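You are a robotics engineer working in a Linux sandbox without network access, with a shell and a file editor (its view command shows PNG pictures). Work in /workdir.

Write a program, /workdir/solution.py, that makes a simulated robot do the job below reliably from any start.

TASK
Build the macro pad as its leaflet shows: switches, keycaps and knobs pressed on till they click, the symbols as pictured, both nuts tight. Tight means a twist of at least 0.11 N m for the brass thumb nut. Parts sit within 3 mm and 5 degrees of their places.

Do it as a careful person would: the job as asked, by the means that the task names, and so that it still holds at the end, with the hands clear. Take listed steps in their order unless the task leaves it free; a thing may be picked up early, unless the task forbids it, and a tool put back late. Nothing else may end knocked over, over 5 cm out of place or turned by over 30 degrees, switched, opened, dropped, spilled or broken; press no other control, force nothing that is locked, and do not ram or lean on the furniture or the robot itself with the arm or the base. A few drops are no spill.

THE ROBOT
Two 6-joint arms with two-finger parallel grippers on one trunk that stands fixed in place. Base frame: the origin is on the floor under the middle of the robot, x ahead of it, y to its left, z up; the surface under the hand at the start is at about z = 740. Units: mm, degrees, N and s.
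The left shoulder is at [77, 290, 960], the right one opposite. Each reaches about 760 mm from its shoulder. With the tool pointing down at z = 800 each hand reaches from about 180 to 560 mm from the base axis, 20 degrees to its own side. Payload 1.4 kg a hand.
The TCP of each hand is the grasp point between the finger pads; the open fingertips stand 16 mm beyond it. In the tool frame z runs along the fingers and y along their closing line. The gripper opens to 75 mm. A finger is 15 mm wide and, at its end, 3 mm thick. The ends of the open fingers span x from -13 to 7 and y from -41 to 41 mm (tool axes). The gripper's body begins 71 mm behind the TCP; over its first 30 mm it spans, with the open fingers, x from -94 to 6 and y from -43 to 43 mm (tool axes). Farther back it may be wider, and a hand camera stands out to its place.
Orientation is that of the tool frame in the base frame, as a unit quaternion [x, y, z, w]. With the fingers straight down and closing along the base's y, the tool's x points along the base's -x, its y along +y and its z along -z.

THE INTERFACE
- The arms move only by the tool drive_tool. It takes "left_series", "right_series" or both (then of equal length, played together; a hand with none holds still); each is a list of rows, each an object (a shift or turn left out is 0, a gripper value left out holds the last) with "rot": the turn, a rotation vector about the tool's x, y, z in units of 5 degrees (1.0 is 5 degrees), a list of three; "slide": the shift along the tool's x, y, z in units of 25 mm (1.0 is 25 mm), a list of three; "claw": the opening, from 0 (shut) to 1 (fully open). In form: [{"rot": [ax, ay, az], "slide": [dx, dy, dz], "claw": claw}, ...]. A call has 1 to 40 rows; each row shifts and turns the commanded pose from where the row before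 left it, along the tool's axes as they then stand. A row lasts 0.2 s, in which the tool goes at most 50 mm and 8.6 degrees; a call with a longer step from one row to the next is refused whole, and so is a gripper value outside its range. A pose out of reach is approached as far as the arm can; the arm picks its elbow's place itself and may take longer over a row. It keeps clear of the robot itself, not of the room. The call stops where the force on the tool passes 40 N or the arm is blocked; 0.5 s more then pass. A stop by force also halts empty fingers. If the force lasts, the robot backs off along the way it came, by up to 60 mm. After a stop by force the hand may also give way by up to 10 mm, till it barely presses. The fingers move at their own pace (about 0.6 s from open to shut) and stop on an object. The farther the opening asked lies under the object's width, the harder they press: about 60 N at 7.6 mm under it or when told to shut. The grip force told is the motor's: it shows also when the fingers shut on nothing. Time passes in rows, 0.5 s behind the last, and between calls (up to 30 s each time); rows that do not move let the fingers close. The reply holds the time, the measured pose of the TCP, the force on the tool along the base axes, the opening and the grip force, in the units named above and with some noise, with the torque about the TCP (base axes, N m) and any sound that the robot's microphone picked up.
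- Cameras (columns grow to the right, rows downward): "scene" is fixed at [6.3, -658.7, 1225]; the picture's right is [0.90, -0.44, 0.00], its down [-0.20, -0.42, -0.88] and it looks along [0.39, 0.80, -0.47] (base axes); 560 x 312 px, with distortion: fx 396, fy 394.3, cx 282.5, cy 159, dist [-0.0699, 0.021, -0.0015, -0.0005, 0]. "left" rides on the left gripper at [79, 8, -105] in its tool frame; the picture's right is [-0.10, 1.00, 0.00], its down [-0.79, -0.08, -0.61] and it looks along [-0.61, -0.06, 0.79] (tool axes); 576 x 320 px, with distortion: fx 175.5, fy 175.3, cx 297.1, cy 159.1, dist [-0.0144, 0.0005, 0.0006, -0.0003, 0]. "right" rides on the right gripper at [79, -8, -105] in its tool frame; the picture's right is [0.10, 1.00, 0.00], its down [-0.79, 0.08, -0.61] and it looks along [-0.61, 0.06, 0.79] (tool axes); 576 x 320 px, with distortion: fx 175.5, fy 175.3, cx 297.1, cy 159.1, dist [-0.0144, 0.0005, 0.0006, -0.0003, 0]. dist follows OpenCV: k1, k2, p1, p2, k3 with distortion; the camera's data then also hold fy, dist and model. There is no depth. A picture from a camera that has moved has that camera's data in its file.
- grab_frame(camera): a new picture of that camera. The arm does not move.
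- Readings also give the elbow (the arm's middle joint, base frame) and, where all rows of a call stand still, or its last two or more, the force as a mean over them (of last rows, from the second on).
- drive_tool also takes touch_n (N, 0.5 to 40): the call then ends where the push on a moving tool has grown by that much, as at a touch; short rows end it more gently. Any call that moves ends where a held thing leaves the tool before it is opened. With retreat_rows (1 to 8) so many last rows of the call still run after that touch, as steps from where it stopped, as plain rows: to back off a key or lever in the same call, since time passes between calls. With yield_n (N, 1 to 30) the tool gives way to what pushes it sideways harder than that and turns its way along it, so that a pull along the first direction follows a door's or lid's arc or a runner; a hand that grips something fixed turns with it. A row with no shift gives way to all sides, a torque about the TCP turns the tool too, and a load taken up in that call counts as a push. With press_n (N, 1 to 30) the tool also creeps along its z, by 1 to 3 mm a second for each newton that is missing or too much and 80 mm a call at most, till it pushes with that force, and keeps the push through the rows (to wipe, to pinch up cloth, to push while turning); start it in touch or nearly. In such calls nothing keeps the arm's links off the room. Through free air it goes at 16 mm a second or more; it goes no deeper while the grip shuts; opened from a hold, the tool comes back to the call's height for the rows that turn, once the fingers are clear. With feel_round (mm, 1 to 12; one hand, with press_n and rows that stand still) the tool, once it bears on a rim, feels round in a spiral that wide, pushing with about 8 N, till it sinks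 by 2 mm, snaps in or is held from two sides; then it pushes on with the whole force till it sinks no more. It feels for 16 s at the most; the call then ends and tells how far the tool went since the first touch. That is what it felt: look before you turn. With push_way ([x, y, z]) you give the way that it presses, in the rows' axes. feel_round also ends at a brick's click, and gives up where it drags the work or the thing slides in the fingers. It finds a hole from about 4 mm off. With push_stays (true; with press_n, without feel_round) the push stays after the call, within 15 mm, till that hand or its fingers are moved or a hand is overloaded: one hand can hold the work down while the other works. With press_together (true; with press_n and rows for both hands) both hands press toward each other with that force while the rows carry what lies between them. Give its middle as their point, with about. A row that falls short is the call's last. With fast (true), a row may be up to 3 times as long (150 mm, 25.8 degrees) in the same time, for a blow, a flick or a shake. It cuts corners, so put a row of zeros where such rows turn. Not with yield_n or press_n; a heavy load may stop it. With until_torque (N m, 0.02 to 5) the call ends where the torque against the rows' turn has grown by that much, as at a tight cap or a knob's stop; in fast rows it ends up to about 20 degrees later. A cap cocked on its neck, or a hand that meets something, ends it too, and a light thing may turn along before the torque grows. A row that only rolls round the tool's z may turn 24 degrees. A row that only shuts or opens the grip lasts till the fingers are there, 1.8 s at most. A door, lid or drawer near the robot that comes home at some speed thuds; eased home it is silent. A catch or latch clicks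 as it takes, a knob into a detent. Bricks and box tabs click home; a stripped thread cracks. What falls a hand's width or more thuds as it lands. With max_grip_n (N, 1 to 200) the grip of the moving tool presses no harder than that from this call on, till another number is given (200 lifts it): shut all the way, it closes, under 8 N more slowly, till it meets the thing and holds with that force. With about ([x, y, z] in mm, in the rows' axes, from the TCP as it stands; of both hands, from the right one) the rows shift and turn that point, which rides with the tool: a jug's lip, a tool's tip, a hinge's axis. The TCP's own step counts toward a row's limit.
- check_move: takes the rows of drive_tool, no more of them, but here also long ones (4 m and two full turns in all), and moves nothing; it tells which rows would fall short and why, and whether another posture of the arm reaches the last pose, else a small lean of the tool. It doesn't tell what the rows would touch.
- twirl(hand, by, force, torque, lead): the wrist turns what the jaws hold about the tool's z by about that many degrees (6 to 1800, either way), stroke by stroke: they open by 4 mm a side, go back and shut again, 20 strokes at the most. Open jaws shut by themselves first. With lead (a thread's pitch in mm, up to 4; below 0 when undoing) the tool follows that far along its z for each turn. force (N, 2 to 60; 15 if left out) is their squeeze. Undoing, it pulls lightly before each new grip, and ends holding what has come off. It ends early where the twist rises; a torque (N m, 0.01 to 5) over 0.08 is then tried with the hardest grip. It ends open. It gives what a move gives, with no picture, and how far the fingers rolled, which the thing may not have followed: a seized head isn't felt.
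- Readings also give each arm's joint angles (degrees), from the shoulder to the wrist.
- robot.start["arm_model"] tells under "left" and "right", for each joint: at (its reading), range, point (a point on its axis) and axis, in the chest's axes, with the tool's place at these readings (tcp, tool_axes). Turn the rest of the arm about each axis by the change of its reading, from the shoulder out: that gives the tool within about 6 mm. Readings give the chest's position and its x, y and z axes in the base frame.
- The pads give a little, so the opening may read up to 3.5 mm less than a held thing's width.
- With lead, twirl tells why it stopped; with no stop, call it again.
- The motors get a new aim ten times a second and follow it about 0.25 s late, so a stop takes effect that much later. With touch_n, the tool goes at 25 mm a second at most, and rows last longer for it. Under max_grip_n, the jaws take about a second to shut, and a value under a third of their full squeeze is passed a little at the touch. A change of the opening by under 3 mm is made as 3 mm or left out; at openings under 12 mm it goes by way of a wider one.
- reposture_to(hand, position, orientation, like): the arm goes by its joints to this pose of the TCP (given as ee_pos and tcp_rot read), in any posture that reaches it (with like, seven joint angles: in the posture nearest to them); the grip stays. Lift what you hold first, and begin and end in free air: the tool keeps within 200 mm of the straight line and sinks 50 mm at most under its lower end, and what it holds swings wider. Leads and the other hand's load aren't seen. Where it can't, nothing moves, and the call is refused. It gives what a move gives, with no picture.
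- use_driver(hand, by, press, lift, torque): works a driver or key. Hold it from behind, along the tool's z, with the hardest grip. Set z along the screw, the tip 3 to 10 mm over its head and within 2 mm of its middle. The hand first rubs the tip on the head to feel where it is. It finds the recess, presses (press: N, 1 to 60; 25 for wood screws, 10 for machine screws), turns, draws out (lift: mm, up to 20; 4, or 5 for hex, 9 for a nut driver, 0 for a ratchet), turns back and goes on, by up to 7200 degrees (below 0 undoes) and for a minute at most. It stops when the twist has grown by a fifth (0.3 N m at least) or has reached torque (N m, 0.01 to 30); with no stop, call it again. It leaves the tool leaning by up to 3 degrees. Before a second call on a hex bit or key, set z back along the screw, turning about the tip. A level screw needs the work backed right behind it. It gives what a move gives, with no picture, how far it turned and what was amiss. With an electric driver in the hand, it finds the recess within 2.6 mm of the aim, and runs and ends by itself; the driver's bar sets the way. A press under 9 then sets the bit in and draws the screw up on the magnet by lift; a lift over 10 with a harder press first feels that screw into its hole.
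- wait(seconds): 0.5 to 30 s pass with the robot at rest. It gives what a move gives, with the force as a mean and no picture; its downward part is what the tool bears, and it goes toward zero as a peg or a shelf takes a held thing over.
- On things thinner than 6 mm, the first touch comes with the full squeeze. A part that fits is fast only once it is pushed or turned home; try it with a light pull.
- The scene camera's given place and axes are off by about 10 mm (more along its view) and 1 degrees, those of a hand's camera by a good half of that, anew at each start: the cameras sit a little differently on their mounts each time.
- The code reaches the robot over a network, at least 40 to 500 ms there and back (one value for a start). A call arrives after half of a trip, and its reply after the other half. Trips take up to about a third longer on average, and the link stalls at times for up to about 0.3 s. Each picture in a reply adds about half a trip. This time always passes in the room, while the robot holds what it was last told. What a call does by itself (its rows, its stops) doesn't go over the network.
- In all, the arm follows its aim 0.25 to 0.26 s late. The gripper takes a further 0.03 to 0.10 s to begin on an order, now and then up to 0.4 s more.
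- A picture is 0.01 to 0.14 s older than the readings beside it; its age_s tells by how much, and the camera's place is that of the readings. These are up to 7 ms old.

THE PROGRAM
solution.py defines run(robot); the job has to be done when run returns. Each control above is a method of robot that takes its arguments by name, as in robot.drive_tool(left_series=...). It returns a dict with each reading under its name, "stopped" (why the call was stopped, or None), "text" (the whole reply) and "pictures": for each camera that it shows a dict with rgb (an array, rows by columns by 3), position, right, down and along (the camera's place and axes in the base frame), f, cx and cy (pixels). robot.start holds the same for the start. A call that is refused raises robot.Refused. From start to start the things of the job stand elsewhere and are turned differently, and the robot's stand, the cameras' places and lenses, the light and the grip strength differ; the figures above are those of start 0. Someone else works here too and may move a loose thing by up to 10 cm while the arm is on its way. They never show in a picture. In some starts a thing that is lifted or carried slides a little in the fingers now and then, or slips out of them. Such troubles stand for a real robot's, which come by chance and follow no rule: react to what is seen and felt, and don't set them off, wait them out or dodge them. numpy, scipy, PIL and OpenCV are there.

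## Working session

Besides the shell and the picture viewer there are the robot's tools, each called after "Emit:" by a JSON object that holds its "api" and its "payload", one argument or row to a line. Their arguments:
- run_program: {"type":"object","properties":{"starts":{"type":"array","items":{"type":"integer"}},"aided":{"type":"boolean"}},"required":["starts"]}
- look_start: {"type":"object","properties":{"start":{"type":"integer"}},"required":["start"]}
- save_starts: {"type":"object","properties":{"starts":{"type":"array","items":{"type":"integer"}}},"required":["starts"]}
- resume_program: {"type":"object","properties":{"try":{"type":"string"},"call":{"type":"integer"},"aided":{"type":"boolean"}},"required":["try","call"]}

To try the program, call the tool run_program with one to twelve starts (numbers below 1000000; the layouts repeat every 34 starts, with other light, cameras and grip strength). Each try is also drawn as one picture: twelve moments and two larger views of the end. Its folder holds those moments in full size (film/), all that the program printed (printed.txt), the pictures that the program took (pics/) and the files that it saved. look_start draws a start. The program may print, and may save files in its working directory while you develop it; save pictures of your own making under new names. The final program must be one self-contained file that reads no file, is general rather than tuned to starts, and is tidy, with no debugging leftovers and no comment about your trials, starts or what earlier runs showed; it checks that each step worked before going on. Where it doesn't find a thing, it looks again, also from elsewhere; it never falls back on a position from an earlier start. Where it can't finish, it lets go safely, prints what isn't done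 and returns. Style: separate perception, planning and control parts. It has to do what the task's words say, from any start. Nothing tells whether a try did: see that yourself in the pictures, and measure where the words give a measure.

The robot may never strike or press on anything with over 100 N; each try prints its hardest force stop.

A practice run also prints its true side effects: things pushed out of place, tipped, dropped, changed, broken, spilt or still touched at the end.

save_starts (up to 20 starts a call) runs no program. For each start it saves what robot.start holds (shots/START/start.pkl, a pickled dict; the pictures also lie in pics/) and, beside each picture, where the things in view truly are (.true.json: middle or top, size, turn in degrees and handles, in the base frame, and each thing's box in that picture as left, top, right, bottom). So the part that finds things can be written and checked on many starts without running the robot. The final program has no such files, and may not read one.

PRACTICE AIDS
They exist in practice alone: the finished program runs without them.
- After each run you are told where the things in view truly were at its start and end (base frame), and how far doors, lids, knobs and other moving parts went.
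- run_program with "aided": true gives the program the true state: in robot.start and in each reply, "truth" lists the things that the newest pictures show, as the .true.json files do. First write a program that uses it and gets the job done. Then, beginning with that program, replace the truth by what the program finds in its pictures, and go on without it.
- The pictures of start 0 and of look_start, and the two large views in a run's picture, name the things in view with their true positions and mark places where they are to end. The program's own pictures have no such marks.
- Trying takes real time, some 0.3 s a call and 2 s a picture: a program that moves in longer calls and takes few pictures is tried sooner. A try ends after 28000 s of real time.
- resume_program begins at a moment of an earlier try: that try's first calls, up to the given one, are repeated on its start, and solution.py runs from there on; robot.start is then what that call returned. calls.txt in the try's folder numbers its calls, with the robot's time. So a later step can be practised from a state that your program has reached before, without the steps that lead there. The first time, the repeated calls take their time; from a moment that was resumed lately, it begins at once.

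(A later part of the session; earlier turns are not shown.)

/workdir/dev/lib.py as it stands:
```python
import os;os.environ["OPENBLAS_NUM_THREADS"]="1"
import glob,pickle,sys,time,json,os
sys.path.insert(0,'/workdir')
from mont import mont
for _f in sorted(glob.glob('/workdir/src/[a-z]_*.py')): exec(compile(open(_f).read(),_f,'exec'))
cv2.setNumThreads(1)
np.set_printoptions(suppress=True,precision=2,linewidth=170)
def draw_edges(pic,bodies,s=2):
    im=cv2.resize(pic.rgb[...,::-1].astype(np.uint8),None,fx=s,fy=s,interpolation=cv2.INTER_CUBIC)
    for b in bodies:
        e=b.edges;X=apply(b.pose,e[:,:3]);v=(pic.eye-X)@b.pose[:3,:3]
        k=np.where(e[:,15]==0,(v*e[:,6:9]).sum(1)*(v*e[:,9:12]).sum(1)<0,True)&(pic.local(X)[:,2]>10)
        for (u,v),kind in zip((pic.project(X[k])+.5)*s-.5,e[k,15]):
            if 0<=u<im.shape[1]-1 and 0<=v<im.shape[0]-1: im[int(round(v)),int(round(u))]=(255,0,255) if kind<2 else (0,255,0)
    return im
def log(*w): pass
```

```bash
cd /workdir; cat src/c_tracking.py; cat src/b_models.py
```

```text
# =============================================================================
# Perception: pictures, and the poses of the large things from their edges
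# =============================================================================
class Picture:
    """A hand camera's picture, with its lens and its pose in the world."""
    blur = 0.7

    def __init__(self, data):
        self.rgb = np.asarray(data["rgb"], np.float32)
        self.height, self.width = self.rgb.shape[:2]
        self.K = np.array([[data["f"], 0, data["cx"]], [0, data.get("fy", data["f"]), data["cy"]], [0, 0, 1]])
        self.dist = np.array(data.get("dist", np.zeros(5)), float)
        axes = np.array([data["right"], data["down"], data["along"]]).T
        self.reported = pose(Rotation.from_matrix(axes).as_matrix(), data["position"])
        self.pose, self.scenery = self.reported, []
        self.light, self.usual_light = None, np.full(3, self.rgb.mean())
        self.hidden = np.zeros((self.height, self.width), np.uint8)

    @property
    def eye(self):
        return self.pose[:3, 3]

    def local(self, points):
        return (np.asarray(points, float) - self.eye) @ self.pose[:3, :3]

    def project(self, points):
        return self.project_local(self.local(points))

    def project_local(self, X):
        depth = np.maximum(X[..., 2], 1.0)
        x, y = X[..., 0] / depth, X[..., 1] / depth
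        k1, k2, p1, p2 = self.dist[:4]
        r = np.minimum(x * x + y * y, 6.0)
        gain = 1 + k1 * r + k2 * r * r
        near = r < 6
        u = x * gain + near * (2 * p1 * x * y + p2 * (r + 2 * x * x))
        v = y * gain + near * (p1 * (r + 2 * y * y) + 2 * p2 * x * y)
        return np.stack([self.K[0, 0] * u + self.K[0, 2], self.K[1, 1] * v + self.K[1, 2]], -1)

    def rays(self, uv):
        xy = cv2.undistortPoints(np.array(uv, float).reshape(-1, 1, 2), self.K, self.dist).reshape(-1, 2)
        return np.c_[xy, np.ones(len(xy))] @ self.pose[:3, :3].T

    def on_level(self, uv, z):
        """Where the rays through these pixels meet the level z."""
        rays = self.rays(uv)
        return self.eye + rays * ((z - self.eye[2]) / np.minimum(rays[:, 2:], -1e-3))

    def sample(self, uv, image=None):
        uv = uv.astype(np.float32)
        return cv2.remap(self.rgb if image is None else image, uv[..., 0], uv[..., 1], cv2.INTER_LINEAR,
                         borderMode=cv2.BORDER_REPLICATE)

    def outline(self, points):
        return cv2.convexHull(self.project(points).astype(np.float32))[:, 0]

    def hide(self, points, margin=1):
        """Marks the convex hull of the points as covered."""
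        outline = [np.rint(np.clip(self.outline(points), -5000, 5000) * 8).astype(np.int32)]
        cv2.fillPoly(self.hidden, outline, 1, shift=3)
        cv2.polylines(self.hidden, outline, True, 1, 2 * margin, shift=3)

    def shows(self, uv):
        """Which pixels lie in the picture and off the robot's own hand."""
        uv = np.clip(uv, -9, 9999).astype(np.float32)
        flat = uv.reshape(-1, uv.shape[-2], 2)
        blocked = cv2.remap(self.hidden, flat[..., 0], flat[..., 1], cv2.INTER_NEAREST, borderValue=1)
        return blocked.reshape(uv.shape[:-1]) == 0


OUTLINE, CREASE, LINE = range(3)
WARM = np.array([1.0, 0.0, -1.0])
BRIGHT = np.array([1.0, 1.0, 1.0]) / 3
BLUISH = np.array([0.0, -0.5, 1.5])


def edge(a, b, face, other, contrast, kind=OUTLINE, spacing=4.0):
    """Samples along an edge between two faces, one to a row. `contrast` weighs the colours so that
    the step from outside to inside comes to about 1 or more, as a share of the brightness."""
    a, b = np.array(a, float), np.array(b, float)
    count = max(2, round(np.linalg.norm(b - a) / spacing))
    points = a + np.outer((np.arange(count) + 0.5) / count, b - a)
    return np.c_[points, np.tile(np.r_[unit(b - a), face, other, contrast, kind], (count, 1))]


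def rim(middle, half, z, face, contrast, kind=OUTLINE, hole=False, spacing=4.0, trim=0.0):
    """The four edges round a level rectangle, or round a rectangular hole."""
    rows = []
    for side in np.array([[1, 0, 0], [0, 1, 0], [-1, 0, 0], [0, -1, 0]], float):
        along = np.cross(UP, side)
        size = np.r_[half, 0]
        centre, reach = np.r_[middle, z] + side * size, along * (size - trim)
        rows.append(edge(centre - reach, centre + reach, face, -side if hole else side, contrast, kind, spacing))
    return np.vstack(rows)


def round_hole(y, radius, z, contrast):
    angles = np.linspace(0, 2 * np.pi, int(radius * 3) + 3, endpoint=False)
    out = np.c_[np.cos(angles), np.sin(angles), 0 * angles]
    same = np.ones((len(out), 1))
    return np.c_[out * radius + (0, y, z), np.cross(UP, out), same * UP, -out, same * contrast, same * CREASE]


def board_edges():
    rows = [rim((0, 0), MAT, 0, UP, -WARM / 0.25, CREASE, spacing=5)]
    for x in np.arange(-106, 100, 20.0):
        rows.append(edge((x, -286, 0), (x, 274, 0), UP, (1, 0, 0), BRIGHT / 0.03, LINE, 10))
    for y in np.arange(-286, 280, 20.0):
        rows.append(edge((-106, y, 0), (94, y, 0), UP, (0, 1, 0), BRIGHT / 0.03, LINE, 10))
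    for pad in PADS:
        rows += [rim(pad, (PAD_HALF, PAD_HALF), z, face, -BRIGHT / 0.4, trim=1)
                 for z, face in ((PAD_HEIGHT, UP), (0, -UP))]
    return np.vstack(rows)


def case_edges(open_sockets=range(5)):
    rows = [rim((0, 0), PLATE - 0.5, CASE_FEET - CASE_HEIGHT, -UP, -BRIGHT / 0.35, spacing=7),
            rim((0, 0), PLATE + (0.3, -0.1), -0.35, UP, -BRIGHT / 0.35, spacing=3)]
    rows += [rim((0, SOCKETS_Y[i]), (SOCKET_HALF + 0.1,) * 2, 0, UP, BLUISH / 0.4, CREASE, True, 3, 1)
             for i in open_sockets]
    return np.vstack(rows)


def frame_edges(loose=True):
    rows = [rim((0, 0), PLATE, FRAME_HEIGHT, UP, WARM / 0.5, spacing=3, trim=4),
            rim((0, 0), PLATE - 0.5, 0.4, -UP, WARM / 0.5, spacing=5, trim=4),
            rim((0, WINDOW_Y), WINDOW - 0.2, FRAME_HEIGHT, UP, WARM / 0.5, hole=True, spacing=3, trim=1)]
    if loose:
        rows += [round_hole(y, 3.0, FRAME_HEIGHT, WARM / 0.6) for y in STUDS_Y]
        rows += [round_hole(y, 6.2, FRAME_HEIGHT, WARM / 0.6) for y in SHAFTS_Y]
    return np.vstack(rows)


def finger_edges(opening):
    rows, dark, front = [], -BRIGHT / 0.5, (1, 0, 0)
    for side in (-1, 1):
        outer = [(FINGER_FRONT, side * (opening / 2 + thick), z) for z, _, thick in FINGER]
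        inner = [(FINGER_FRONT, side * opening / 2, z) for z, _, _ in FINGER]
        back = [(x, side * opening / 2, z) for z, x, _ in FINGER]
        inward = (0, -side, 0)
        rows += [edge(outer[0], outer[1], front, unit((0, side, 0.17)), dark, spacing=2),
                 edge(outer[1], outer[2], front, unit((0, side, 0.4)), dark, spacing=2)[:10],
                 edge(inner[0], inner[1], front, inward, dark, spacing=2),
                 edge(inner[0], back[0], inward, UP, dark, spacing=2)[1:],
                 edge(back[0], back[1], inward, (-0.8, 0, 0.6), dark, spacing=2)]
    return np.vstack(rows)


def corners(low, high):
    return np.array(np.meshgrid(*zip(low, high))).reshape(3, -1).T.astype(float)


def hand_hulls(opening):
    """The fingers and the palm as convex sets of points in the tool frame."""
    hulls = [corners(*PALM), corners((-52, -opening / 2 - 26, -80), (8, opening / 2 + 26, -58))]
    for side in (-1, 1):
        rings = [corners((x, side * opening / 2, z), (FINGER_FRONT, side * (opening / 2 + thick), z))
                 for z, x, thick in FINGER]
        hulls += [np.vstack(pair) for pair in zip(rings, rings[1:])]
    return hulls


def box(T, low, high):
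    """A box as its middle's pose and its half sizes."""
    low, high = np.array(low, float), np.array(high, float)
    return T @ pose(p=(low + high) / 2), (high - low) / 2


def frame_boxes():
    """The wooden frame as four boxes round its window."""
    (x, y), (a, b) = PLATE, WINDOW
    spans = [(-x, -y, -a, y), (a, -y, x, y), (-a, -y, a, WINDOW_Y - b), (-a, WINDOW_Y + b, a, y)]
    return [box(np.eye(4), (x0, y0, 0), (x1, y1, FRAME_HEIGHT)) for x0, y0, x1, y1 in spans]


def slab(T, half, low, high):
    return box(T, (*np.negative(half), low), (*half, high))


def posts(case):
    """The studs and the shafts as boxes."""
    return [slab(case @ pose(p=(0, y, 0)), (radius, radius), 0, height)
            for ys, radius, height in ((STUDS_Y, 2.0, STUD_HEIGHT), (SHAFTS_Y, 3.0, SHAFT_HEIGHT)) for y in ys]


def board_boxes():
    boxes = [slab(np.eye(4), BOARD, TABLE_Z, 0)]
    boxes += [slab(pose(p=(*pad, 0)), (PAD_HALF, PAD_HALF), 0, PAD_HEIGHT) for pad in PADS]
    return boxes + [slab(pose(p=(FRAME_X, y, 0)), RAIL, 0, RAIL_HEIGHT) for y in RAILS_Y]


def scenery(case, frame):
    """All the large things as boxes, in the order in which they are drawn; holes are flat ones."""
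    boxes = board_boxes() + [slab(np.eye(4), MAT, 0, 0.01), slab(case, PLATE, CASE_FEET - CASE_HEIGHT, 0)] + posts(case)
    boxes += [slab(case @ pose(p=(0, y, 0)), (SOCKET_HALF, SOCKET_HALF), 0, 0.01) for y in SOCKETS_Y]
    boxes += [(frame @ T, half) for T, half in frame_boxes()]
    boxes += [slab(frame @ pose(p=(0, y, FRAME_HEIGHT)), (half, half), 0, 0.01)
              for ys, half in ((STUDS_Y, 2.7), (SHAFTS_Y, 5.5)) for y in ys]
    return sorted(boxes, key=lambda entry: round(entry[0][2, 3] + entry[1][2], 3))


def behind(eye, points, boxes):
    """Which points are hidden from the eye by one of the boxes."""
    hidden = np.zeros(len(points), bool)
    for T, half in boxes:
        start = (eye - T[:3, 3]) @ T[:3, :3]
        ray = (points - eye) @ T[:3, :3] + 1e-9
        a, b = (-half - start) / ray, (half - start) / ray
        enter, leave = np.minimum(a, b).max(1), np.maximum(a, b).min(1)
        hidden |= (enter < leave) & (leave > 0) & (enter < 1)
    return hidden


def spread(shift, turn_deg):
    """Covariance of a pose from its spread in mm and degrees (one value, or one for each axis)."""
    return np.diag(np.r_[np.broadcast_to(shift, 3), np.radians(np.broadcast_to(turn_deg, 3))] ** 2 + 1e-12)


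class Body:
    """A rigid thing that is followed by its edges; without a covariance it stands fixed."""

    def __init__(self, edges, T=np.eye(4), covariance=None, boxes=()):
        self.edges, self.pose, self.covariance, self.boxes = edges, T, covariance, boxes
        self.seen, self.found, self.lost = 0, 0, False

    def solids(self):
        return [(self.pose @ T, half) for T, half in self.boxes]


class EdgeFit:
    """Moves the camera and the free bodies till their edges lie on those of the picture."""
    STEP = 0.5

    def __init__(self, picture, covariance, bodies, screens=()):
        self.picture, self.bodies, self.screens = picture, bodies, list(screens)
        self.free = [picture] + [body for body in bodies if body.covariance is not None]
        self.first = [thing.pose for thing in self.free]
        self.prior = np.zeros((6 * len(self.free),) * 2)
        for i, block in enumerate([covariance] + [body.covariance for body in self.free[1:]]):
            self.prior[6 * i:6 * i + 6, 6 * i:6 * i + 6] = block
        self.root = np.linalg.cholesky(self.prior)
        self.x = np.zeros(len(self.prior))
        self.covariance = self.prior

    def _set(self, x):
        self.x = x
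        for thing, first, step in zip(self.free, self.first, (self.root @ x).reshape(-1, 6)):
            thing.pose = nudged(first, step)

    def _look(self, reach, lines):
        """For every visible sample: how the picture answers along its normal, and its Jacobian."""
        picture = self.picture
        owner = np.concatenate([np.full(len(body.edges), i) for i, body in enumerate(self.bodies)])
        rows = np.vstack([np.c_[apply(body.pose, body.edges[:, :3]),
                                (body.edges[:, 3:12].reshape(-1, 3) @ body.pose[:3, :3].T).reshape(-1, 9),
                                body.edges[:, 12:]] for body in self.bodies])
        X, kind = rows[:, :3], rows[:, 15]
        view = unit(picture.eye - X)
        front, other = (view * rows[:, 6:9]).sum(1), (view * rows[:, 9:12]).sum(1)
        local = picture.local(X)
        keep = np.where(kind == OUTLINE, front * other < 0, front > 0.15) & (local[:, 2] > 20)
        keep &= (kind != LINE) | (lines & (front * picture.K[0, 0] > 0.45 * local[:, 2]))
        keep[keep] = picture.shows(picture.project_local(local[keep])[None])[0] if keep.any() else []
        outward = np.where(kind[:, None] == OUTLINE, rows[:, 6:9] + rows[:, 9:12], rows[:, 9:12])
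        boxes = self.screens + [solid for body in self.bodies for solid in body.solids()]
        keep[keep] = ~behind(picture.eye, X[keep] + 0.8 * outward[keep] + 0.2 * view[keep], boxes)
        rows, X, kind, local, owner, outward = (a[keep] for a in (rows, X, kind, local, owner, outward))
        if not len(rows):
            return None

        uv = picture.project_local(local)
        tangent = unit(picture.project(X + 0.5 * rows[:, 3:6]) - uv)
        normal = tangent[:, ::-1] * (1, -1)
        normal *= np.sign(((picture.project(X + outward) - uv) * normal).sum(1))[:, None]
        offsets = np.arange(-reach - 2, reach + 2.1, self.STEP)
        path = uv[:, None] + normal[:, None] * offsets[:, None]
        width = np.where(kind == LINE, 2.5, 1.0)[:, None, None] * tangent[:, None]
        colours = sum(picture.sample(path + k * width) for k in (-1, -0.5, 0, 0.5, 1)) / 5
        value = np.einsum("ijk,ik->ij", colours, rows[:, 12:15])
        light = colours.mean(2)
        light = (light[:, :-8] + light[:, 8:]) / 2 + 10
        step = value[:, 2:-6] - value[:, 6:-2]
        ridge = value[:, 4:-4] - (value[:, :-8] + value[:, 8:]) / 2
        answer = np.where(kind[:, None] == LINE, ridge, step)
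        clear = picture.shows(path)
        answer *= clear[:, :-8] & clear[:, 8:]

        pull = np.c_[normal, -(normal * local[:, :2]).sum(1) / local[:, 2]] * picture.K[0, 0] / local[:, 2:]
        pull = pull @ picture.pose[:3, :3].T
        J = np.zeros((len(X), len(self.x)))
        J[:, :6] = -np.c_[pull, np.cross(X - picture.eye, pull)]
        for i, body in enumerate(self.free[1:], 1):
            own = owner == self.bodies.index(body)
            J[own, 6 * i:6 * i + 6] = np.c_[pull, np.cross(X - body.pose[:3, 3], pull)][own]
        return offsets[4:-4], answer, answer / light, J @ self.root, kind, owner

    def search(self, reach):
        """Finds the best match within the priors, from far off, by ever narrower random trials."""
        seen = self._look(reach, False)
        if seen is None:
            return
        offsets, _, strength, J, _, _ = seen
        strength, J = strength[::2], J[::2]
        score = np.clip(strength - 0.2, 0, 0.8).astype(np.float32)
        random = np.random.default_rng(0)
        mean, root = self.x, 1.3 * np.eye(len(self.x))
        for blur in reach / self.STEP * 0.3 * 0.72 ** np.arange(7):
            width = 2 * int(blur) + 1
            soft = cv2.blur(cv2.dilate(score, np.ones((1, width))), (width, 1), borderType=cv2.BORDER_CONSTANT)
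            trials = mean + random.standard_normal((500, len(mean))) @ root.T
            index = np.rint(((trials - self.x) @ J.T - offsets[0]) / self.STEP).astype(int)
            total = soft[np.arange(len(J)), np.clip(index, 0, len(offsets) - 1)].sum(1) - 0.5 * (trials ** 2).sum(1)
            best = trials[np.argsort(-total)[:40]]
            mean = best.mean(0)
            root = np.linalg.cholesky(0.75 * np.cov(best.T) + 0.25 * root @ root.T)
        self._set(mean)

    def refine(self, reach, lines=False):
        """Robust least squares on the nearest edges."""
        seen = self._look(reach, lines)
        if seen is None:
            return
        offsets, answer, strength, J, kind, owner = seen
        peak = (answer[:, 1:-1] >= answer[:, :-2]) & (answer[:, 1:-1] > answer[:, 2:])
        peak &= (answer[:, :-2] > 0) & (answer[:, 2:] > 0) & (strength[:, 1:-1] > 0.35)
        merit = peak * np.minimum(strength[:, 1:-1], 1.5) * np.exp(-0.5 * (offsets[1:-1] / (0.7 * reach)) ** 2)
        at, each = merit.argmax(1) + 1, np.arange(len(J))
        left, top, right = (answer[each, at + k] for k in (-1, 0, 1))
        miss = offsets[at] + self.STEP * 0.5 * (left - right) / np.minimum(left - 2 * top + right, -1e-6)
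        trust = peak.any(1) * np.minimum(strength[each, at], 1) / np.where(kind == LINE, 0.9, 0.7) ** 2
        step = np.zeros(len(self.x))
        for scale in np.geomspace(max(reach / 2, 0.4), max(reach / 6, 0.4), 5):
            weight = trust / (1 + ((miss - J @ step) / scale) ** 2) ** 2
            normal = (J.T * weight) @ J + np.eye(len(step))
            step = np.linalg.solve(normal, (J.T * weight) @ miss - self.x)
        self.covariance = self.root @ np.linalg.solve(normal, self.root.T)
        good = (trust > 0) & (np.abs(miss - J @ step) < 0.8)
        for i, body in enumerate(self.bodies):
            own = (owner == i) & (kind != LINE)
            body.seen, body.found = own.sum(), (own & good).sum()
        self._set(self.x + step)

    def run(self, reach):
        while reach > 5:
            self.search(reach)
            reach /= 2.5
        for reach, lines in ((4, False), (2.5, False), (2, True), (1.5, True)):
            self.refine(reach, lines)
        return self

    def block(self, thing):
        i = 6 * self.free.index(thing)
        return self.covariance[i:i + 6, i:i + 6]

    def share_found(self):
        return sum(body.found for body in self.bodies) / (sum(body.seen for body in self.bodies) + 10)


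# =============================================================================
# What the things look like (mm). The world frame lies in the middle of the
# board's top: x toward the leaflet, y along the board to the left, z up.
# =============================================================================
TABLE_Z = -12.0
BOARD = np.array([120.0, 300.0])          # half sizes
MAT = np.array([114.0, 294.0])
PADS = [(75, 275), (75, 225), (75, 175), (10, 250), (10, 200)]
PAD_HALF, PAD_HEIGHT = 7.0, 3.5
RAILS_Y, RAIL = (-85.0, 85.0), np.array([28.0, 7.0])
FRAME_X, CASE_X = -60.0, 55.0             # where the kit's board carries them
LEAFLET, LEAFLET_LEAN = (210.0, 297.0), 26.0   # half its width and its height; degrees from the vertical

# The case's frame lies in the middle of its top, the wooden frame's in the middle of its underside.
PLATE = np.array([28.0, 133.0])
CASE_HEIGHT, CASE_FEET, FRAME_HEIGHT, RAIL_HEIGHT = 20.0, 1.5, 6.0, 10.0
SOCKETS_Y = 44.0 + 19.05 * np.array([2, 1, 0, -1, -2])
SOCKET_HALF = 7.2
SHAFTS_Y, SHAFT_HEIGHT = (-35.0, -75.0), 16.0
STUDS_Y, STUD_HEIGHT = (118.0, -118.0), 14.0
WINDOW_Y, WINDOW = 44.0, np.array([10.0, 48.1])

# A finger in the tool frame: its flat front, then (z, x of its back edge, thickness) from the tip upward.
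FINGER_FRONT, FINGER_TIP, WIDEST = 7.0, 16.0, 75.0
FINGER = np.array([(16, -4, 2.85), (-12, -25, 7.7), (-47.6, -45, 21.9), (-62, -52, 25)])
PALM = np.array([(-94, -47, -135), (8, 47, -62)], float)
SLIDEWAY = np.array([(-91, -63, -141), (3, 63, -101)], float)
CAMERA = np.array([(62, -26, -128), (98, 26, -92)], float)
WRIST = np.array([(-35, -35, -230), (35, 35, -135)], float)
PLINTH = (162.0, 872.0)                   # the front and the top of what the arms stand on, in the base frame
SHOULDER_ROOM = 88.0                      # how near the camera may come to its own arm's shoulder


def ground(points):
    """The height of the table, the board or one of its pads under these points."""
    xy = np.asarray(points, float)[..., :2]
    on_pad = (np.abs(xy[..., None, :] - PADS).max(-1) < PAD_HALF).any(-1)
    return np.where((np.abs(xy) < BOARD).all(-1), on_pad * PAD_HEIGHT, TABLE_Z)


def material(colour, brightness, tint, gloss=0.0, mirror=0.0):
    """Mean and inverse covariance of a face's colour, as a multiple of the mat's. A mirror may show the wood."""
    colour, wood = np.array(colour, float), mirror * np.array([0.3, -0.1, -0.45])
    varies = brightness ** 2 * np.outer(colour, colour) + np.outer(wood, wood) + gloss ** 2 + tint ** 2 * np.eye(3)
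    return colour, np.linalg.inv(varies)


MATERIALS = {
    "ground": material((1, 1, 1), 3, 3),
    "black": material((0.35, 0.33, 0.33), 0.4, 0.05),
    "hole": material((0.25, 0.2, 0.15), 0.5, 0.12),
    "milky": material((1.5, 1.35, 1.25), 0.35, 0.08),
    "stem": material((1.1, 0.35, 0.3), 0.35, 0.1, 0.1),
    "knurl": material((0.8, 0.48, 0.14), 0.8, 0.1, 0.1),
    "brass": material((1.3, 0.9, 0.3), 1.4, 0.15, 0.9),
    "steel wall": material((0.75, 0.75, 0.7), 0.6, 0.1, mirror=1.0),
    "steel rim": material((1.4, 1.3, 1.2), 0.7, 0.15, mirror=0.5),
    "steel": material((1.0, 0.93, 0.87), 1.1, 0.1, mirror=0.4),
    "bore": material((0.6, 0.56, 0.53), 1.0, 0.1, mirror=0.2),
    "ink": material((0.4, 0.35, 0.25), 0.5, 0.15),
    "paint": material((1.8, 1.7, 1.6), 0.3, 0.15),
    "white": material((1.6, 1.45, 1.35), 0.35, 0.08),
    "green": material((0.45, 0.95, 0.5), 0.35, 0.08, 0.1),
    "red": material((1.4, 0.35, 0.3), 0.35, 0.08, 0.1),
    "blue": material((0.35, 0.6, 1.1), 0.35, 0.08, 0.1),
    "yellow": material((1.7, 1.2, 0.25), 0.35, 0.1, 0.1),
}


# The middling colour of each kind of part against the mat's (see `shades`), and how much it varies.
LOOKS = {
    "switch": ((0.15, -0.07, -0.1), (0.09, 0.04, 0.3)),
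    "nut": ((0.29, -0.91, -0.78), (0.05, 0.12, 0.2)),
    "knob": ((0.05, -0.03, 0.0), (0.03, 0.04, 0.3)),
    "white keycap": ((0.06, -0.08, 0.25), (0.03, 0.035, 0.17)),
    "green keycap": ((-0.57, -0.43, -0.36), (0.11, 0.07, 0.25)),
    "red keycap": ((0.99, -0.13, -0.49), (0.16, 0.06, 0.25)),
    "blue keycap": ((-0.34, 0.43, -0.42), (0.1, 0.08, 0.25)),
    "yellow keycap": ((0.23, -1.08, -0.25), (0.05, 0.12, 0.15)),
}


def square(half, z):
    return np.array([(half, -half, z), (half, half, z), (-half, half, z), (-half, -half, z)], float)


def circle(radius, z, count=16):
    angles = np.linspace(0, 2 * np.pi, count, endpoint=False)
    radius *= 1 + 3.3 / count ** 2
    return np.c_[radius * np.cos(angles), radius * np.sin(angles), np.full(count, z)]


def walls(low, high, stuff):
    """The faces between two rings, as (corners, material)."""
    return [(np.array([low[i - 1], low[i], high[i], high[i - 1]]), stuff) for i in range(len(low))]


def block(low, high, stuff, ends=None):
    return walls(low, high, stuff) + [(low[::-1], ends or stuff), (high, ends or stuff)]


def sectors(ring, stuff, count=4):
    """A round, shiny top in pieces, as it is seldom lit evenly."""
    closed, step = np.vstack([ring, ring[:1]]), len(ring) // count
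    return [(np.vstack([ring.mean(0), closed[i:i + step + 1]]), stuff) for i in range(0, len(ring), step)]


def bar(left, right, half_left, half_right):
    """A piece of a symbol that is symmetric about the x axis."""
    return [(left, -half_left), (right, -half_right), (right, half_right), (left, half_left)]


class Kind:
    """A kind of small part: blocks stacked along z, the origin in the middle. `period` is the turn about z
    that leaves it as it was (0: any) and `tilts` are the ways in which it may lie."""
    LABELS = 255                          # those that no face takes are left for what lies round the part

    def __init__(self, name, family, count, height, width, period, tilts, faces):
        self.name, self.family, self.count, self.period, self.tilts = name, family, count, period, tilts
        self.height, self.width = height, width
        self.rests = [tilt for tilt in tilts if tilt % 180 == 0 or tilt > 60]
        faces = [(points - height / 2 * UP, stuff) for points, stuff in faces]
        self.points = np.vstack([points for points, _ in faces])
        ends = np.cumsum([len(points) for points, _ in faces])
        self.spans = [slice(a, b) for a, b in zip(np.r_[0, ends], ends)]
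        self.middles = np.array([points.mean(0) for points, _ in faces])
        self.normals = unit([np.cross(np.roll(points, 1, 0), points).sum(0) for points, _ in faces])
        stuffs = ["ground"] + [stuff for _, stuff in faces]
        self.labels = [stuffs.index(stuff) if stuff in ("ink", "paint") else i for i, stuff in enumerate(stuffs)][1:]
        stuffs += ["ground"] * (self.LABELS - len(stuffs))
        self.colours, self.firmness = (np.array([MATERIALS[stuff][i] for stuff in stuffs]) for i in (0, 1))

    def depth(self, R):
        """How far the lowest point lies under the middle."""
        return -(self.points @ R[2]).min()

    def attitudes(self):
        for tilt in self.tilts:
            upright = tilt % 180 == 0
            period = min(self.period, 90 if tilt else 360) if upright else 360
            for yaw in np.arange(0, period or 1, 15 if upright else 20):
                yield rot_z(yaw) @ rot_x(tilt)


def keycap(colour, stuff, *symbol):
    faces = block(square(8.9, 0.3), square(6.85, 12.7), colour) + [(square(2.4, 0)[::-1], "hole")]
    faces += [(np.c_[piece, np.full(len(piece), 12.8)], stuff) for piece in symbol]
    return Kind(f"{colour} keycap", "keycap", 1, 12.7, 18.0, 360, (0, 180, 100, 48), faces)


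SWITCH = Kind("switch", "switch", 5, 16.0, 15.4, 90, (0, 80, 105, 35),
              block(square(6.1, 0), square(7.25, 7.6), "black") + block(square(7.25, 7.6), square(5.55, 12.7), "milky")
              + [(square(3.4, 12.8), "stem")] + block(square(1.7, 12.8), square(1.7, 15.2), "stem"))
NUT = Kind("nut", "nut", 2, 14.0, 17.0, 0, (0, 180, 90, 45),
           block(circle(6, 0, 12), circle(6, 4, 12), "knurl", "brass")
           + block(circle(8.45, 4), circle(8.45, 14), "knurl", "brass")[:-1] + sectors(circle(8.45, 14), "brass")
           + [(circle(2.5, 14.1, 8), "hole"), (circle(2.5, -0.1, 8)[::-1], "hole")])
KNOB = Kind("knob", "knob", 2, 17.0, 21.5, 0, (0, 180, 88, 45),
            walls(circle(10.8, 0), circle(10.6, 16.1), "steel wall")
            + walls(circle(10.6, 16.1), circle(9.7, 17), "steel rim")
            + sectors(circle(9.7, 17), "steel") + sectors(circle(10.8, 0)[::-1], "steel")
            + sectors(circle(4.1, -0.1, 12)[::-1], "bore"))
# From left to right on the finished pad; each symbol stands upright when its x points to the right.
KEYCAPS = [keycap("white", "ink", bar(-3.4, -2.1, 3.2, 3.2), bar(-1.9, 3.3, 0, 3.2)),
           keycap("green", "paint", bar(-2.5, 4.3, 3.9, 0)),
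           keycap("red", "paint", bar(-4.8, -2.6, 1.4, 1.4), bar(-2.6, 0.1, 1.4, 3.7), bar(1.1, 4.9, 0.75, 0.75)),
           keycap("blue", "paint", bar(-4.6, 1.5, 2.5, 2.5), bar(1.2, 4.7, 0, 2.5)),
           keycap("yellow", "ink", [(-2.6, -3.6), (2.6, -3.6), (2.6, 0.2), (-2.6, 0.2)],
                  [(-4.1, 0.1), (4.1, 0.1), (0, 4.2)])]
KINDS = [SWITCH, NUT, KNOB] + KEYCAPS
```

```bash
cd /workdir; ls runs | tail -40; cat dev/dbg.py; cat dev/stub.py; cat dev/rp.py; grep -E "DONE|FAILED|TROUBLE" runs/045_start16/log.txt | cut -c1-200
```

```text
035_start17
035_start26
035_start29
035_start4
035_start6
035_start8
036_start0
036_start15
036_start19
036_start22
036_start29
036_start4
037_start15
037_start19
038_start15
038_start19
039_start15
040_start15
041_start1
041_start10
041_start18
041_start19
041_start24
041_start3
041_start5
041_start7
042_start11
042_start2
042_start24
042_start6
042_start8
042_start9
045_start110
045_start12
045_start13
045_start14
045_start16
045_start17
045_start2
045_start9
import lib,traceback
from lib import *
class Counter:
    def __init__(s,robot,n=0): s.r=robot;s.n=n;s.start=robot.start;s.Refused=robot.Refused;s.limit=10**9;s.end=time.time()+4200
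    def __getattr__(s,k):
        if k.startswith('__'): raise AttributeError(k)
        def f(**a):
            s.n+=1
            if s.n>s.limit or time.time()>s.end: s.limit=10**9;s.end+=300;raise TimeoutError('limit')
            return getattr(s.r,k)(**a)
        return f
def notes(r): return [l for l in r['text'].split('\n') if l and not l.startswith(('left_','right_','chest','truth','clock')) and 'joints allow' not in l]
def a2(x,d=1): return '['+' '.join(f'{v:.{d}f}' for v in np.ravel(x))+']'
class Log:
    def __init__(s,robot,job,origin):
        s.robot,s.job,s.origin=robot,job,origin;s.F=open('log.txt','a');s.truth=[];s.P=open('pics.pk','ab');s.t0=time.time();s.last=None;s.clock=0
        snap=Cell.snap
        def snap2(c,arm):
            p=snap(c,arm);p.n=robot.n;p.truth=s.truth;p.meta=dict(n=robot.n,hand=arm.hand,opening=arm.opening,hold=arm.hold if arm.held else None,mount=arm.model.mount,K=p.K,dist=p.dist);s.flush();s.last=p;return p
        Cell.snap=snap2
        play0=Arm.play;s.M=open('moves.pk','ab')
        def play2(a,aims,opening=None,**o):
            q0,a0=a.q,a.aim;r=play0(a,aims,opening,**o)
            pickle.dump(dict(n=robot.n,hand=a.hand,q0=q0,a0=a0,aims=np.array(aims)[-12:],q=a.q,stopped=r,by=sys._getframe(1).f_code.co_name,held=a.held is not None,band=a.band(a.q),force=a.force,z=a.tool[2,3]),s.M);s.M.flush();return r
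        Arm.play=play2
    def flush(s):
        p=s.last
        if p is not None: pickle.dump(dict(p.meta,pose=p.pose,truth=p.truth,case=s.job.cell.case.pose,frame=s.job.cell.frame.pose,located=getattr(p,'located',None)),s.P);s.P.flush();s.last=None
    def near(s,xyz,names=('switch','nut','keycap','knob','frame')):
        L=[t for t in s.truth if any(k in t['name'] for k in names)]
        if not L: return ''
        t=min(L,key=lambda t:np.linalg.norm(t['p']-xyz))
        return f"<{t['name'].replace('key switch','sw').replace('brass thumb ','').replace('encoder ','').replace(' keycap','')} {a2(t['p'],0)} y{t['yaw']:.0f} t{t['tilt']}>" if np.linalg.norm(t['p']-xyz)<30 else '<->'
    def fmt(s,x):
        if isinstance(x,(bool,np.bool_)): return str(int(x))
        if isinstance(x,(float,np.floating)): return f'{x:.2f}' if abs(x)<10 else f'{x:.1f}' if abs(x)<100 else f'{x:.0f}'
        if isinstance(x,np.ndarray):
            if x.shape==(4,4): return f'{a2(x[:3,3])}y{yaw_of(x):.0f}t{tilt_of(x):.0f}'
            if x.shape==(6,): return a2(x[:3])+a2(np.degrees(x[3:]) if np.abs(x[3:]).max()<.3 else x[3:])
            return a2(x,2 if np.abs(x).max(initial=0)<.5 else 1)
        if isinstance(x,Picture): return f'#{x.n}'+('' if getattr(x,'located',1) else '!')
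        if isinstance(x,Part): return f'{x.kind.name} {s.fmt(x.pose)}'
        if isinstance(x,Grip): return f'({x.arm.hand} y{x.yaw:.0f} l{x.lean:.0f} o{x.opening:.0f} sq{int(x.square)} c{x.cost:.1f})'
        if isinstance(x,(list,tuple)): return '('+' '.join(s.fmt(v) for v in x)+')'
        return str(x)
    def __call__(s,tag,*w):
        more=''
        if tag=='reply':
            s.clock=w[1]['clock'];w=notes(w[1])
            if not w: return
        elif tag=='frame':
            s.truth=[dict(t,p=np.array(t['centre'])-s.origin) for t in w[1].get('truth',[])] if s.origin is not None else [];return
        elif tag=='locate':
            if w[0] and all(f>=.45*n or n<40 for f,n in w[1]) and np.abs(w[2][:3]).max()<2.5: return
        elif tag=='spots': w=[(round(a,1),b[:2].astype(int).tolist()) for a,b in w[0]][:24]
        elif tag in('inspect','hover'): more=s.near(w[4][:3,3])
        elif tag in('peck','pressed','gauge','top','seen','stroke','closed','put','framed','deeper'):
            a=[a for a in s.job.cell.arms if not a.parked][0];more=s.near(apply(a.tool,(1.5,0,13 if tag!='seen' else 30)))+' case'+a2(s.job.cell.case.pose[:2,3])+f'{yaw_of(s.job.cell.case.pose):.1f}'
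        elif tag=='DONE': more=f'clock {s.clock:.0f} real {time.time()-s.t0:.0f} cpu {time.process_time():.0f}'
        print(s.robot.n,tag,*[s.fmt(x) for x in w],more,flush=True,file=s.F)
def attach(job,robot):
    for o in [job,job.cell]+job.cell.arms: o.robot=robot
def play(robot,select=None,prepare=None,resume=None,go_on=True,limit=2600):
    S=int(os.getcwd().split('start')[-1].split('_')[0]) if 'start' in os.getcwd() else -1
    if resume:
        n,job,steps,origin=pickle.load(open(resume,'rb'));robot=Counter(robot,n);attach(job,robot)
    else:
        robot=Counter(robot);job=Job(robot);steps=job.steps();fr=[t for t in robot.start.get('truth',[]) if 'frame' in t['name']]
        origin=np.array(fr[0]['centre'])+[60,0,-13] if fr else None
    robot.limit=limit;L=lib.log=Log(robot,job,origin);L('origin',origin);failed=[]
    if select: steps=select(S,steps,job)
    if prepare: prepare(S,job,L)
    while steps and robot.n<limit:
        attach(job,None);P,job.scout.pictures=job.scout.pictures,[]
        pickle.dump((robot.n,job,steps,origin),open(f'{robot.n:04d}.ck','wb'));attach(job,robot);job.scout.pictures=P
        name,step=steps.pop(0)
        try: ok=job.persist(step)
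        except Exception as e:
            print(repr(e));L('CRASH',''.join(traceback.format_exc().splitlines(True)[-12:]));failed.append(name);break
        L('DONE' if ok else 'FAILED',name)
        if not ok:
            failed.append(name)
            if not go_on or len(failed)>1: break
    job.persist(job.withdraw);L.flush();print('failed',failed,'left',len(steps),'calls',robot.n)
def flip_all(job):
    job.refresh();P=[p for p in job.cell.loose() if not p.upright]
    if not P: return True
    job.move_one_of(P);return False
import sys;sys.path.insert(0,'/workdir/dev')
from dbg import *
def run(robot): play(robot,None,limit=2400)
from lib import *
def run_pics(run,S):
    d=sorted(glob.glob(f'/workdir/runs/{int(run):03d}_start{S}*'))[0];M=[]
    with open(d+'/pics.pk','rb') as f:
        while 1:
            try: M.append(pickle.load(f))
            except EOFError: break
    F=sorted([f for f in glob.glob(d+'/pics/*.png') if not os.path.basename(f).startswith('000_')],key=lambda f:int(os.path.basename(f).split('_')[0]))
    F=F[len(F)-len(M):] if len(F)>=len(M) else F
    return {m['n']:dict(m,file=f) for m,f in zip(M,F)}
def pic(m):
    p=Picture.__new__(Picture);p.rgb=cv2.imread(m['file'])[...,::-1].astype(np.float32);p.height,p.width=p.rgb.shape[:2];p.K,p.dist=m['K'],m['dist'];p.hidden=np.zeros((p.height,p.width),np.uint8)
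    p.pose=m['mount']
    for h in hand_hulls(m['opening']): p.hide(h)
    p.scenery=scenery(m['case'],m.get('frame',pose(p=(FRAME_X,0,RAIL_HEIGHT))));p.pose=m['pose'];p.light=None;p.usual_light=np.full(3,p.rgb.mean());p.n=m["n"];p.located=m['located'];assert m['hand'] in m['file'];return p
def crop(p,P,mm=17,size=150,label=''):
    uv=p.project(P);r=mm*p.K[0,0]/p.local(P)[2]
    u,v=np.meshgrid(np.linspace(-r,r,size)+uv[0],np.linspace(-r,r,size)+uv[1])
    im=cv2.remap(p.rgb.astype(np.uint8),u.astype(np.float32),v.astype(np.float32),cv2.INTER_CUBIC)[::-1,::-1,::-1].copy()
    im=np.clip(im*min(2.5,110/np.median(p.rgb)),0,255).astype(np.uint8)
    cv2.putText(im,label or str(p.n),(2,10),0,0.35,(255,0,255),1);return im
def tip(m): return apply(m['pose']@inverse(m['mount']),(1.5,0,13))
if __name__=='__main__':
    # rp.py run start mode n...   mode: f (full, edges) | t (tip crop) | x,y,z (crop at a point)
    a=sys.argv;M=run_pics(a[1],a[2]);ims=[]
    N=[]
    for w in a[4:]: N+=[n for n in M if int(w.split('-')[0])<=n<=int(w.split('-')[-1])]
    for n in N:
        m=M[n];p=pic(m)
        if a[3]=='f':
            im=draw_edges(p,[Body(case_edges(),m['case']),Body(board_edges())],1)[::-1,::-1].copy();cv2.putText(im,str(n),(2,12),0,.45,(255,0,255),1);ims.append(im)
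        elif a[3][0]=='t': ims.append(crop(p,tip(m),float(a[3][1:] or 30),200))
        else:
            v=list(map(float,a[3].split(',')));ims.append(crop(p,np.array(v[:3]),(v+[25])[3],200))
    mont(ims,'/workdir/v/a.png',2 if a[3]=='f' else min(6,len(ims)),1)
20 DONE finding the board clock 41 real 27 cpu 5
135 DONE finding the parts clock 454 real 404 cpu 84
153 TROUBLE the case is not where it was 
188 DONE drawing the case nearer clock 536 real 473 cpu 85
228 DONE switch 1 clock 598 real 537 cpu 91
264 DONE switch 2 clock 652 real 591 cpu 96
306 DONE switch 3 clock 711 real 645 cpu 100
334 DONE switch 4 clock 756 real 686 cpu 103
443 TROUBLE the case is not where it was 
446 TROUBLE the case is not where it was 
449 TROUBLE the case is not where it was 
516 TROUBLE the case is not where it was 
519 TROUBLE the case is not where it was 
522 TROUBLE the case is not where it was 
525 TROUBLE the case is not where it was 
528 TROUBLE the case is not where it was 
531 TROUBLE the case is not where it was 
534 TROUBLE the case is not where it was 
537 TROUBLE the case is not where it was 
540 TROUBLE the case is not where it was 
540 FAILED switch 5 
574 DONE the frame clock 1185 real 1006 cpu 125
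688 DONE nut 1 clock 1552 real 1417 cpu 132
838 DONE nut 2 clock 1975 real 1824 cpu 139
947 DONE the red keycap clock 2161 real 1982 cpu 150
1017 DONE the green keycap clock 2263 real 2076 cpu 156
1019 TROUBLE the white keycap is not where it was 
1028 TROUBLE the white keycap is not where it was 
1037 TROUBLE the white keycap is not where it was 
1046 TROUBLE the white keycap is not where it was 
1055 TROUBLE the white keycap is not where it was 
1165 TROUBLE the white keycap does not go in 
1183 TROUBLE the white keycap is not where it was 
1248 DONE the white keycap clock 2714 real 2463 cpu 188
1302 DONE the yellow keycap clock 2785 real 2522 cpu 191
1332 TROUBLE the fingers do not get round the blue keycap 
1410 DONE the blue keycap clock 2948 real 2640 cpu 198
1453 DONE knob 1 clock 3018 real 2704 cpu 203
1490 DONE knob 2 clock 3074 real 2753 cpu 207
```

```bash
cd /workdir; awk '$1>=334 && $1<=450' runs/045_start16/log.txt | cut -c1-220; echo; awk '$1>=1017 && $1<=1200' runs/045_start16/log.txt | cut -c1-220 | head -90
```

```text
334 DONE switch 4 clock 756 real 686 cpu 103
334 plan move switch [-138.8 -30.2 -4.3]y-96t102 (left y-6 l0 o25 sq1 c0.0) [-94.2 206.6 18.9]y-105t155 
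336 hover 329 336 318 0.61 [-138.8 -29.8 -4.3]y-96t102 [-139.8 -29.1 -3.8]y-95t97 #336 <sw [-139 -30 -5] y85 t105>
350 closed 14.4 14.5 [-0.3 -0.5 0.6][0.0 0.0 -0.5] [0.3 0.0 12.3] wanted [1.5 0.0 13.0] <sw [-139 -30 -5] y85 t105> case[12.7 0.2]3.2
352    held 317 0.79 0.00 0.00 
354    held 604 0.06 0.00 0.00 
359 put [-95.3 201.0 7.8]y-15t77 [-0.5 -0.5 -0.1][-0.1 0.2 0.0] <sw [-96 200 13] y165 t80> case[12.9 0.2]3.1
367 inspect [-95.3 201.0 7.8] 3 724 switch [-95.2 200.9 8.0]y-17t77 (#363 #365 #367) <sw [-96 201 8] y165 t79>
367 spots 
367 plan move switch [-95.2 200.9 8.0]y-17t77 (right y73 l45 o25 sq1 c0.2) [-91.2 195.2 19.8]y135t155 
370 hover 231 206 227 26.2 [-95.5 200.2 8.1]y-15t77 [-95.4 195.8 7.1]y150t107 #370 <sw [-96 201 8] y165 t79>
390 closed 14.8 14.5 [-0.9 0.2 0.2][0.1 0.0 0.4] [0.5 0.0 13.0] wanted [1.5 0.0 13.0] <sw [-96 201 8] y165 t79> case[12.9 0.2]3.2
392    held 462 -0.20 0.00 -0.00 
394    held 449 -0.57 0.00 -0.00 
403 put [-96.4 199.5 9.9]y-135t7 [1.1 -0.3 -1.2][0.1 -0.2 -0.1] <sw [-96 199 12] y46 t9> case[12.9 0.2]3.2
411 inspect [-96.4 199.5 9.9] 3 1020 switch [-94.5 198.4 8.1]y46t0 (#407 #409 #411) <sw [-95 198 8] y45 t0>
411 spots 
411 plan fit switch [-94.5 198.4 8.1]y46t0 (right y-44 l0 o24 sq1 c0.0) 0.00 90.0 
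413 hover 694 689 703 3.91 [-94.4 198.2 8.1]y46t0 [-93.9 197.8 6.8]y46t0 #413 <sw [-95 198 8] y45 t0>
417 locate 1 ((239 243) (4 5) (20 84)) [-0.1 0.1 -0.3][0.0 -0.0 -0.0] 
425 locate 1 ((234 238) (1 2) (15 67)) [-0.2 -0.0 -0.3][0.0 0.1 0.0] 
426 closed 14.4 14.5 [0.3 0.0 0.3][-0.1 -0.1 -0.3] [1.8 0.0 13.9] wanted [1.5 0.0 14.2] <sw [-95 198 8] y45 t0> case[12.9 0.2]3.2
428    held 524 -1.18 0.00 0.00 
430 locate 1 ((105 105) (30 103) (128 173)) [0.5 0.6 0.2][0.1 0.1 0.1] 
430    held 248 0.01 0.00 0.00 
434 locate 1 ((94 96) (36 113) (117 150)) [0.2 0.8 -0.1][0.1 0.0 0.1] 
437 locate 1 ((89 92) (29 97) (99 146)) [0.2 -0.6 0.6][-0.1 0.0 -0.1] 
437    held 186 0.01 0.00 0.00 
437 gauge [-15.0 0.0] [0.1 1.3 0.2] 4.40 [0.7 0.0 13.5] #437 <sw [-3 6 28] y-177 t3> case[12.8 -0.1]3.2
439 locate 1 ((89 91) (26 96) (101 146)) [0.5 -0.8 -0.0][0.0 -0.0 -0.1] 
439    held 198 -0.03 0.00 0.00 
439 gauge [-15.0 0.0] [-0.4 -3.1 0.0] 5.30 [0.7 0.0 13.5] #439 <sw [-3 1 28] y-177 t3> case[12.8 -0.1]3.3
443 locate 1 ((94 96) (15 79) (116 161)) [-0.7 1.8 0.3][-0.0 -0.0 0.2] 
443 TROUBLE the case is not where it was 
446 TROUBLE the case is not where it was 
449 TROUBLE the case is not where it was 

1017 DONE the green keycap clock 2263 real 2076 cpu 156
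1017 plan fit white keycap [157.4 -140.8 -5.7]y-84t0 (right y96 l20 o28 sq1 c0.7) 2.08 90.0 
1019 hover 17.9 20.7 23.3 17.3 [157.3 -141.1 -5.6]y-83t0 [157.3 -140.7 -6.0]y-83t0 #1019 <white [158 -141 -6] y-84 t0>
1019 TROUBLE the white keycap is not where it was 
1026 inspect [157.3 -141.1 -5.6] 3 893 white keycap [157.7 -141.0 -5.7]y-83t0 (#1022 #1024 #1026) <white [158 -141 -6] y-84 t0>
1026 spots 
1026 plan fit white keycap [157.7 -141.0 -5.7]y-83t0 (right y97 l20 o28 sq1 c2.2) 4.19 90.0 
1028 hover -42.0 -39.4 -47.1 17.7 [157.0 -141.3 -5.6]y-83t0 [156.9 -140.0 -6.6]y-83t0 #1028 <white [158 -141 -6] y-84 t0>
1028 TROUBLE the white keycap is not where it was 
1035 inspect [157.0 -141.3 -5.6] 3 866 white keycap [157.1 -141.1 -5.7]y-85t0 (#1031 #1033 #1035) <white [158 -141 -6] y-84 t0>
1035 spots 
1035 plan fit white keycap [157.1 -141.1 -5.7]y-85t0 (right y95 l30 o28 sq1 c1.5) 3.83 90.0 
1037 hover 17.3 23.6 24.0 19.0 [157.4 -141.0 -5.7]y-85t0 [157.4 -141.3 -5.5]y-85t0 #1037 <white [158 -141 -6] y-84 t0>
1037 TROUBLE the white keycap is not where it was 
1044 inspect [157.4 -141.0 -5.7] 3 772 white keycap [157.4 -141.2 -5.7]y-85t0 (#1040 #1042 #1044) <white [158 -141 -6] y-84 t0>
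1044 spots 
1044 plan fit white keycap [157.4 -141.2 -5.7]y-85t0 (right y95 l10 o28 sq1 c5.0) 7.22 90.0 
1046 hover 19.8 20.8 23.1 19.1 [157.0 -141.1 -5.6]y-83t0 [157.1 -140.8 -6.1]y-85t0 #1046 <white [158 -141 -6] y-84 t0>
1046 TROUBLE the white keycap is not where it was 
1053 inspect [157.0 -141.1 -5.6] 3 758 white keycap [157.6 -141.1 -5.7]y-85t0 (#1049 #1051 #1053) <white [158 -141 -6] y-84 t0>
1053 spots 
1053 plan fit white keycap [157.6 -141.1 -5.7]y-85t0 (right y95 l20 o28 sq1 c3.0) 4.74 90.0 
1055 hover 28.4 30.6 40.9 13.3 [157.1 -141.1 -5.7]y-83t0 [157.0 -140.1 -6.7]y-84t0 #1055 <white [158 -141 -6] y-84 t0>
1055 TROUBLE the white keycap is not where it was 
1062 inspect [157.1 -141.1 -5.7] 3 647 white keycap [157.5 -141.3 -5.6]y-84t0 (#1058 #1060 #1062) <white [158 -141 -6] y-84 t0>
1062 spots 
1062 plan fit white keycap [157.5 -141.3 -5.6]y-84t0 (right y96 l10 o28 sq1 c4.6) 8.89 90.0 
1064 hover 166 168 161 11.0 [157.1 -141.2 -5.6]y-84t0 [157.1 -141.5 -5.4]y-83t0 #1064 <white [158 -141 -6] y-84 t0>
1099 closed 12.0 17.8 [-0.9 1.3 -0.2][-0.2 -0.3 0.8] [2.1 0.0 15.6] wanted [2.8 0.0 13.0] <white [154 -141 -3] y-84 t96> case[20.5 -1.4]4.1
1101    held 64.2 -0.72 0.99 -0.99 
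1103    held -64.5 0.00 0.00 -0.99 
1109    held -26.1 0.00 0.00 -0.99 
1109 gauge [-18.0 12.0] [1.8 0.4 1.4] 4.90 [0.5 -0.1 16.9] #1109 <white [-3 89 35] y-87 t92> case[20.4 -1.2]4.1
1111    held -31.3 0.00 0.00 -0.99 
1111 gauge [-18.0 12.0] [-1.7 -2.0 -0.0] 4.80 [0.5 -0.1 16.8] #1111 <white [-6 86 35] y-87 t91> case[20.3 -1.3]4.1
1115 peck [0.00 0.00] [1.1 3.4 0.5] 5.30 0 #1115 <white [15 81 39] y-86 t92> case[20.3 -1.3]4.1
1117 peck [0.00 0.00] [-0.6 3.2 0.6] 4.80 0 #1117 <white [14 80 39] y-86 t92> case[20.4 -1.3]4.1
1119 peck [0.00 0.00] [-0.9 3.2 0.7] 3.80 0 #1119 <white [13 80 39] y-87 t92> case[20.3 -1.3]4.1
1121 peck [0.00 0.00] [0.2 3.4 0.5] 5.70 0 #1121 <white [14 80 39] y-86 t92> case[20.3 -1.3]4.1
1123 peck [0.6 0.1] [-0.8 2.8 0.6] 3.30 0 #1123 <white [14 80 39] y-86 t91> case[20.4 -1.3]4.1
1125 peck [-0.6 0.6] [0.4 2.8 0.6] 6.10 0 #1125 <white [14 80 39] y-87 t91> case[20.4 -1.3]4.1
1127 peck [0.1 -1.0] [-0.3 4.4 0.6] 4.40 0 #1127 <white [14 80 39] y-87 t92> case[20.3 -1.3]4.1
1129 peck [0.5 1.0] [0.1 2.1 0.5] 4.00 0 #1129 <white [15 80 39] y-86 t92> case[20.4 -1.3]4.1
1131 peck [-1.0 -0.3] [1.1 3.7 0.5] 4.60 0 #1131 <white [14 80 39] y-86 t92> case[20.4 -1.3]4.1
1133 peck [1.0 -0.6] [-0.4 3.9 0.6] 2.70 0 #1133 <white [15 80 39] y-86 t92> case[20.4 -1.4]4.1
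1139    held -48.2 0.00 0.00 -0.99 
1139 gauge [-18.0 12.0] [-0.7 -10.0 0.2] 4.80 [0.4 -0.1 17.0] #1139 <white [-5 78 35] y-87 t91> case[20.3 -1.1]4.1
1141    held -46.8 0.00 0.00 -0.99 
1141 gauge [-18.0 12.0] [-0.8 -8.7 -0.1] 3.90 [0.5 -0.1 16.9] #1141 <white [-5 79 35] y-87 t91> case[20.4 -1.1]4.1
1145 peck [-0.4 1.4] [0.8 1.7 0.5] 3.30 0 #1145 <white [14 80 39] y-86 t92> case[20.3 -1.1]4.1
1147 peck [-0.5 -1.5] [-0.0 4.5 0.6] 4.60 0 #1147 <white [14 80 39] y-86 t92> case[20.4 -1.1]4.1
1149 peck [1.2 0.7] [-0.1 2.4 0.5] 3.10 0 #1149 <white [15 80 39] y-86 t92> case[20.4 -1.1]4.1
1151 peck [-1.3 0.5] [1.5 2.7 0.6] 3.10 0 #1151 <white [14 80 39] y-86 t92> case[20.4 -1.1]4.1
1153 peck [0.7 -1.6] [0.1 4.7 0.4] 3.80 0 #1153 <white [15 80 39] y-86 t92> case[20.3 -1.2]4.1
1155 peck [0.3 1.8] [3.2 -4.1 9.3] 7.90 0 #1155 <white [17 75 48] y-87 t92> case[20.4 -1.2]4.1
1157 peck [-1.3 -1.1] [0.9 -12.5 9.5] 8.50 0 #1157 <white [14 64 48] y-87 t91> case[20.3 -1.2]4.1
1159 peck [1.6 -0.3] [0.5 -8.0 9.3] 8.20 0 #1159 <white [16 69 48] y-87 t91> case[20.4 -1.2]4.1
1161 peck [-1.1 1.6] [0.9 -11.7 9.4] 7.40 0 #1161 <white [14 67 48] y-87 t91> case[20.4 -1.2]4.1
1163 peck [-0.1 -2.2] [-2.0 -8.6 9.4] 7.90 0 #1163 <white [12 67 48] y-86 t91> case[20.4 -1.2]4.1
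1165 peck [1.3 1.6] [2.0 -4.9 9.3] 8.30 0 #1165 <white [17 74 48] y-87 t91> case[20.4 -1.2]4.1
1165 TROUBLE the white keycap does not go in 
1168    held -37.3 0.00 0.00 -0.99 
1172 put [-73.6 22.7 6.5]y-131t1 [1.5 2.3 -0.2][0.4 -0.4 0.1] <white [-75 23 14] y-132 t91> case[20.3 -1.2]4.0
1180 inspect [-73.6 22.7 6.4] 3 802 white keycap [-77.7 22.6 8.8]y-131t105 (#1176 #1178 #1180) <white [-78 22 9] y-132 t104>
1180 spots 
1180 plan move white keycap [-77.7 22.6 8.8]y-131t105 (left y-41 l45 o28 sq1 c2.0) [-78.1 18.9 19.0]y45t145 
1183 hover 195 198 174 49.5 [-77.9 23.2 8.8]y-132t105 [-76.8 23.1 8.6]y-123t106 #1183 <white [-78 22 9] y-132 t104>
1183 TROUBLE the white keycap is not where it was 
1191 inspect [-77.9 23.2 8.8] 3 878 white keycap [-78.0 22.5 8.6]y-132t105 (#1186 #1188 #1191) <white [-78 22 9] y-132 t104>
1191 spots 
1191 plan move white keycap [-78.0 22.5 8.6]y-132t105 (right y138 l-35 o28 sq1 c1.2) [-74.1 17.1 19.5]y-105t135 
1193 hover 481 448 469 1.38 [-78.0 22.3 8.6]y-133t105 [-78.0 22.3 6.7]y-134t105 #1193 <white [-78 22 9] y-132 t104>
```

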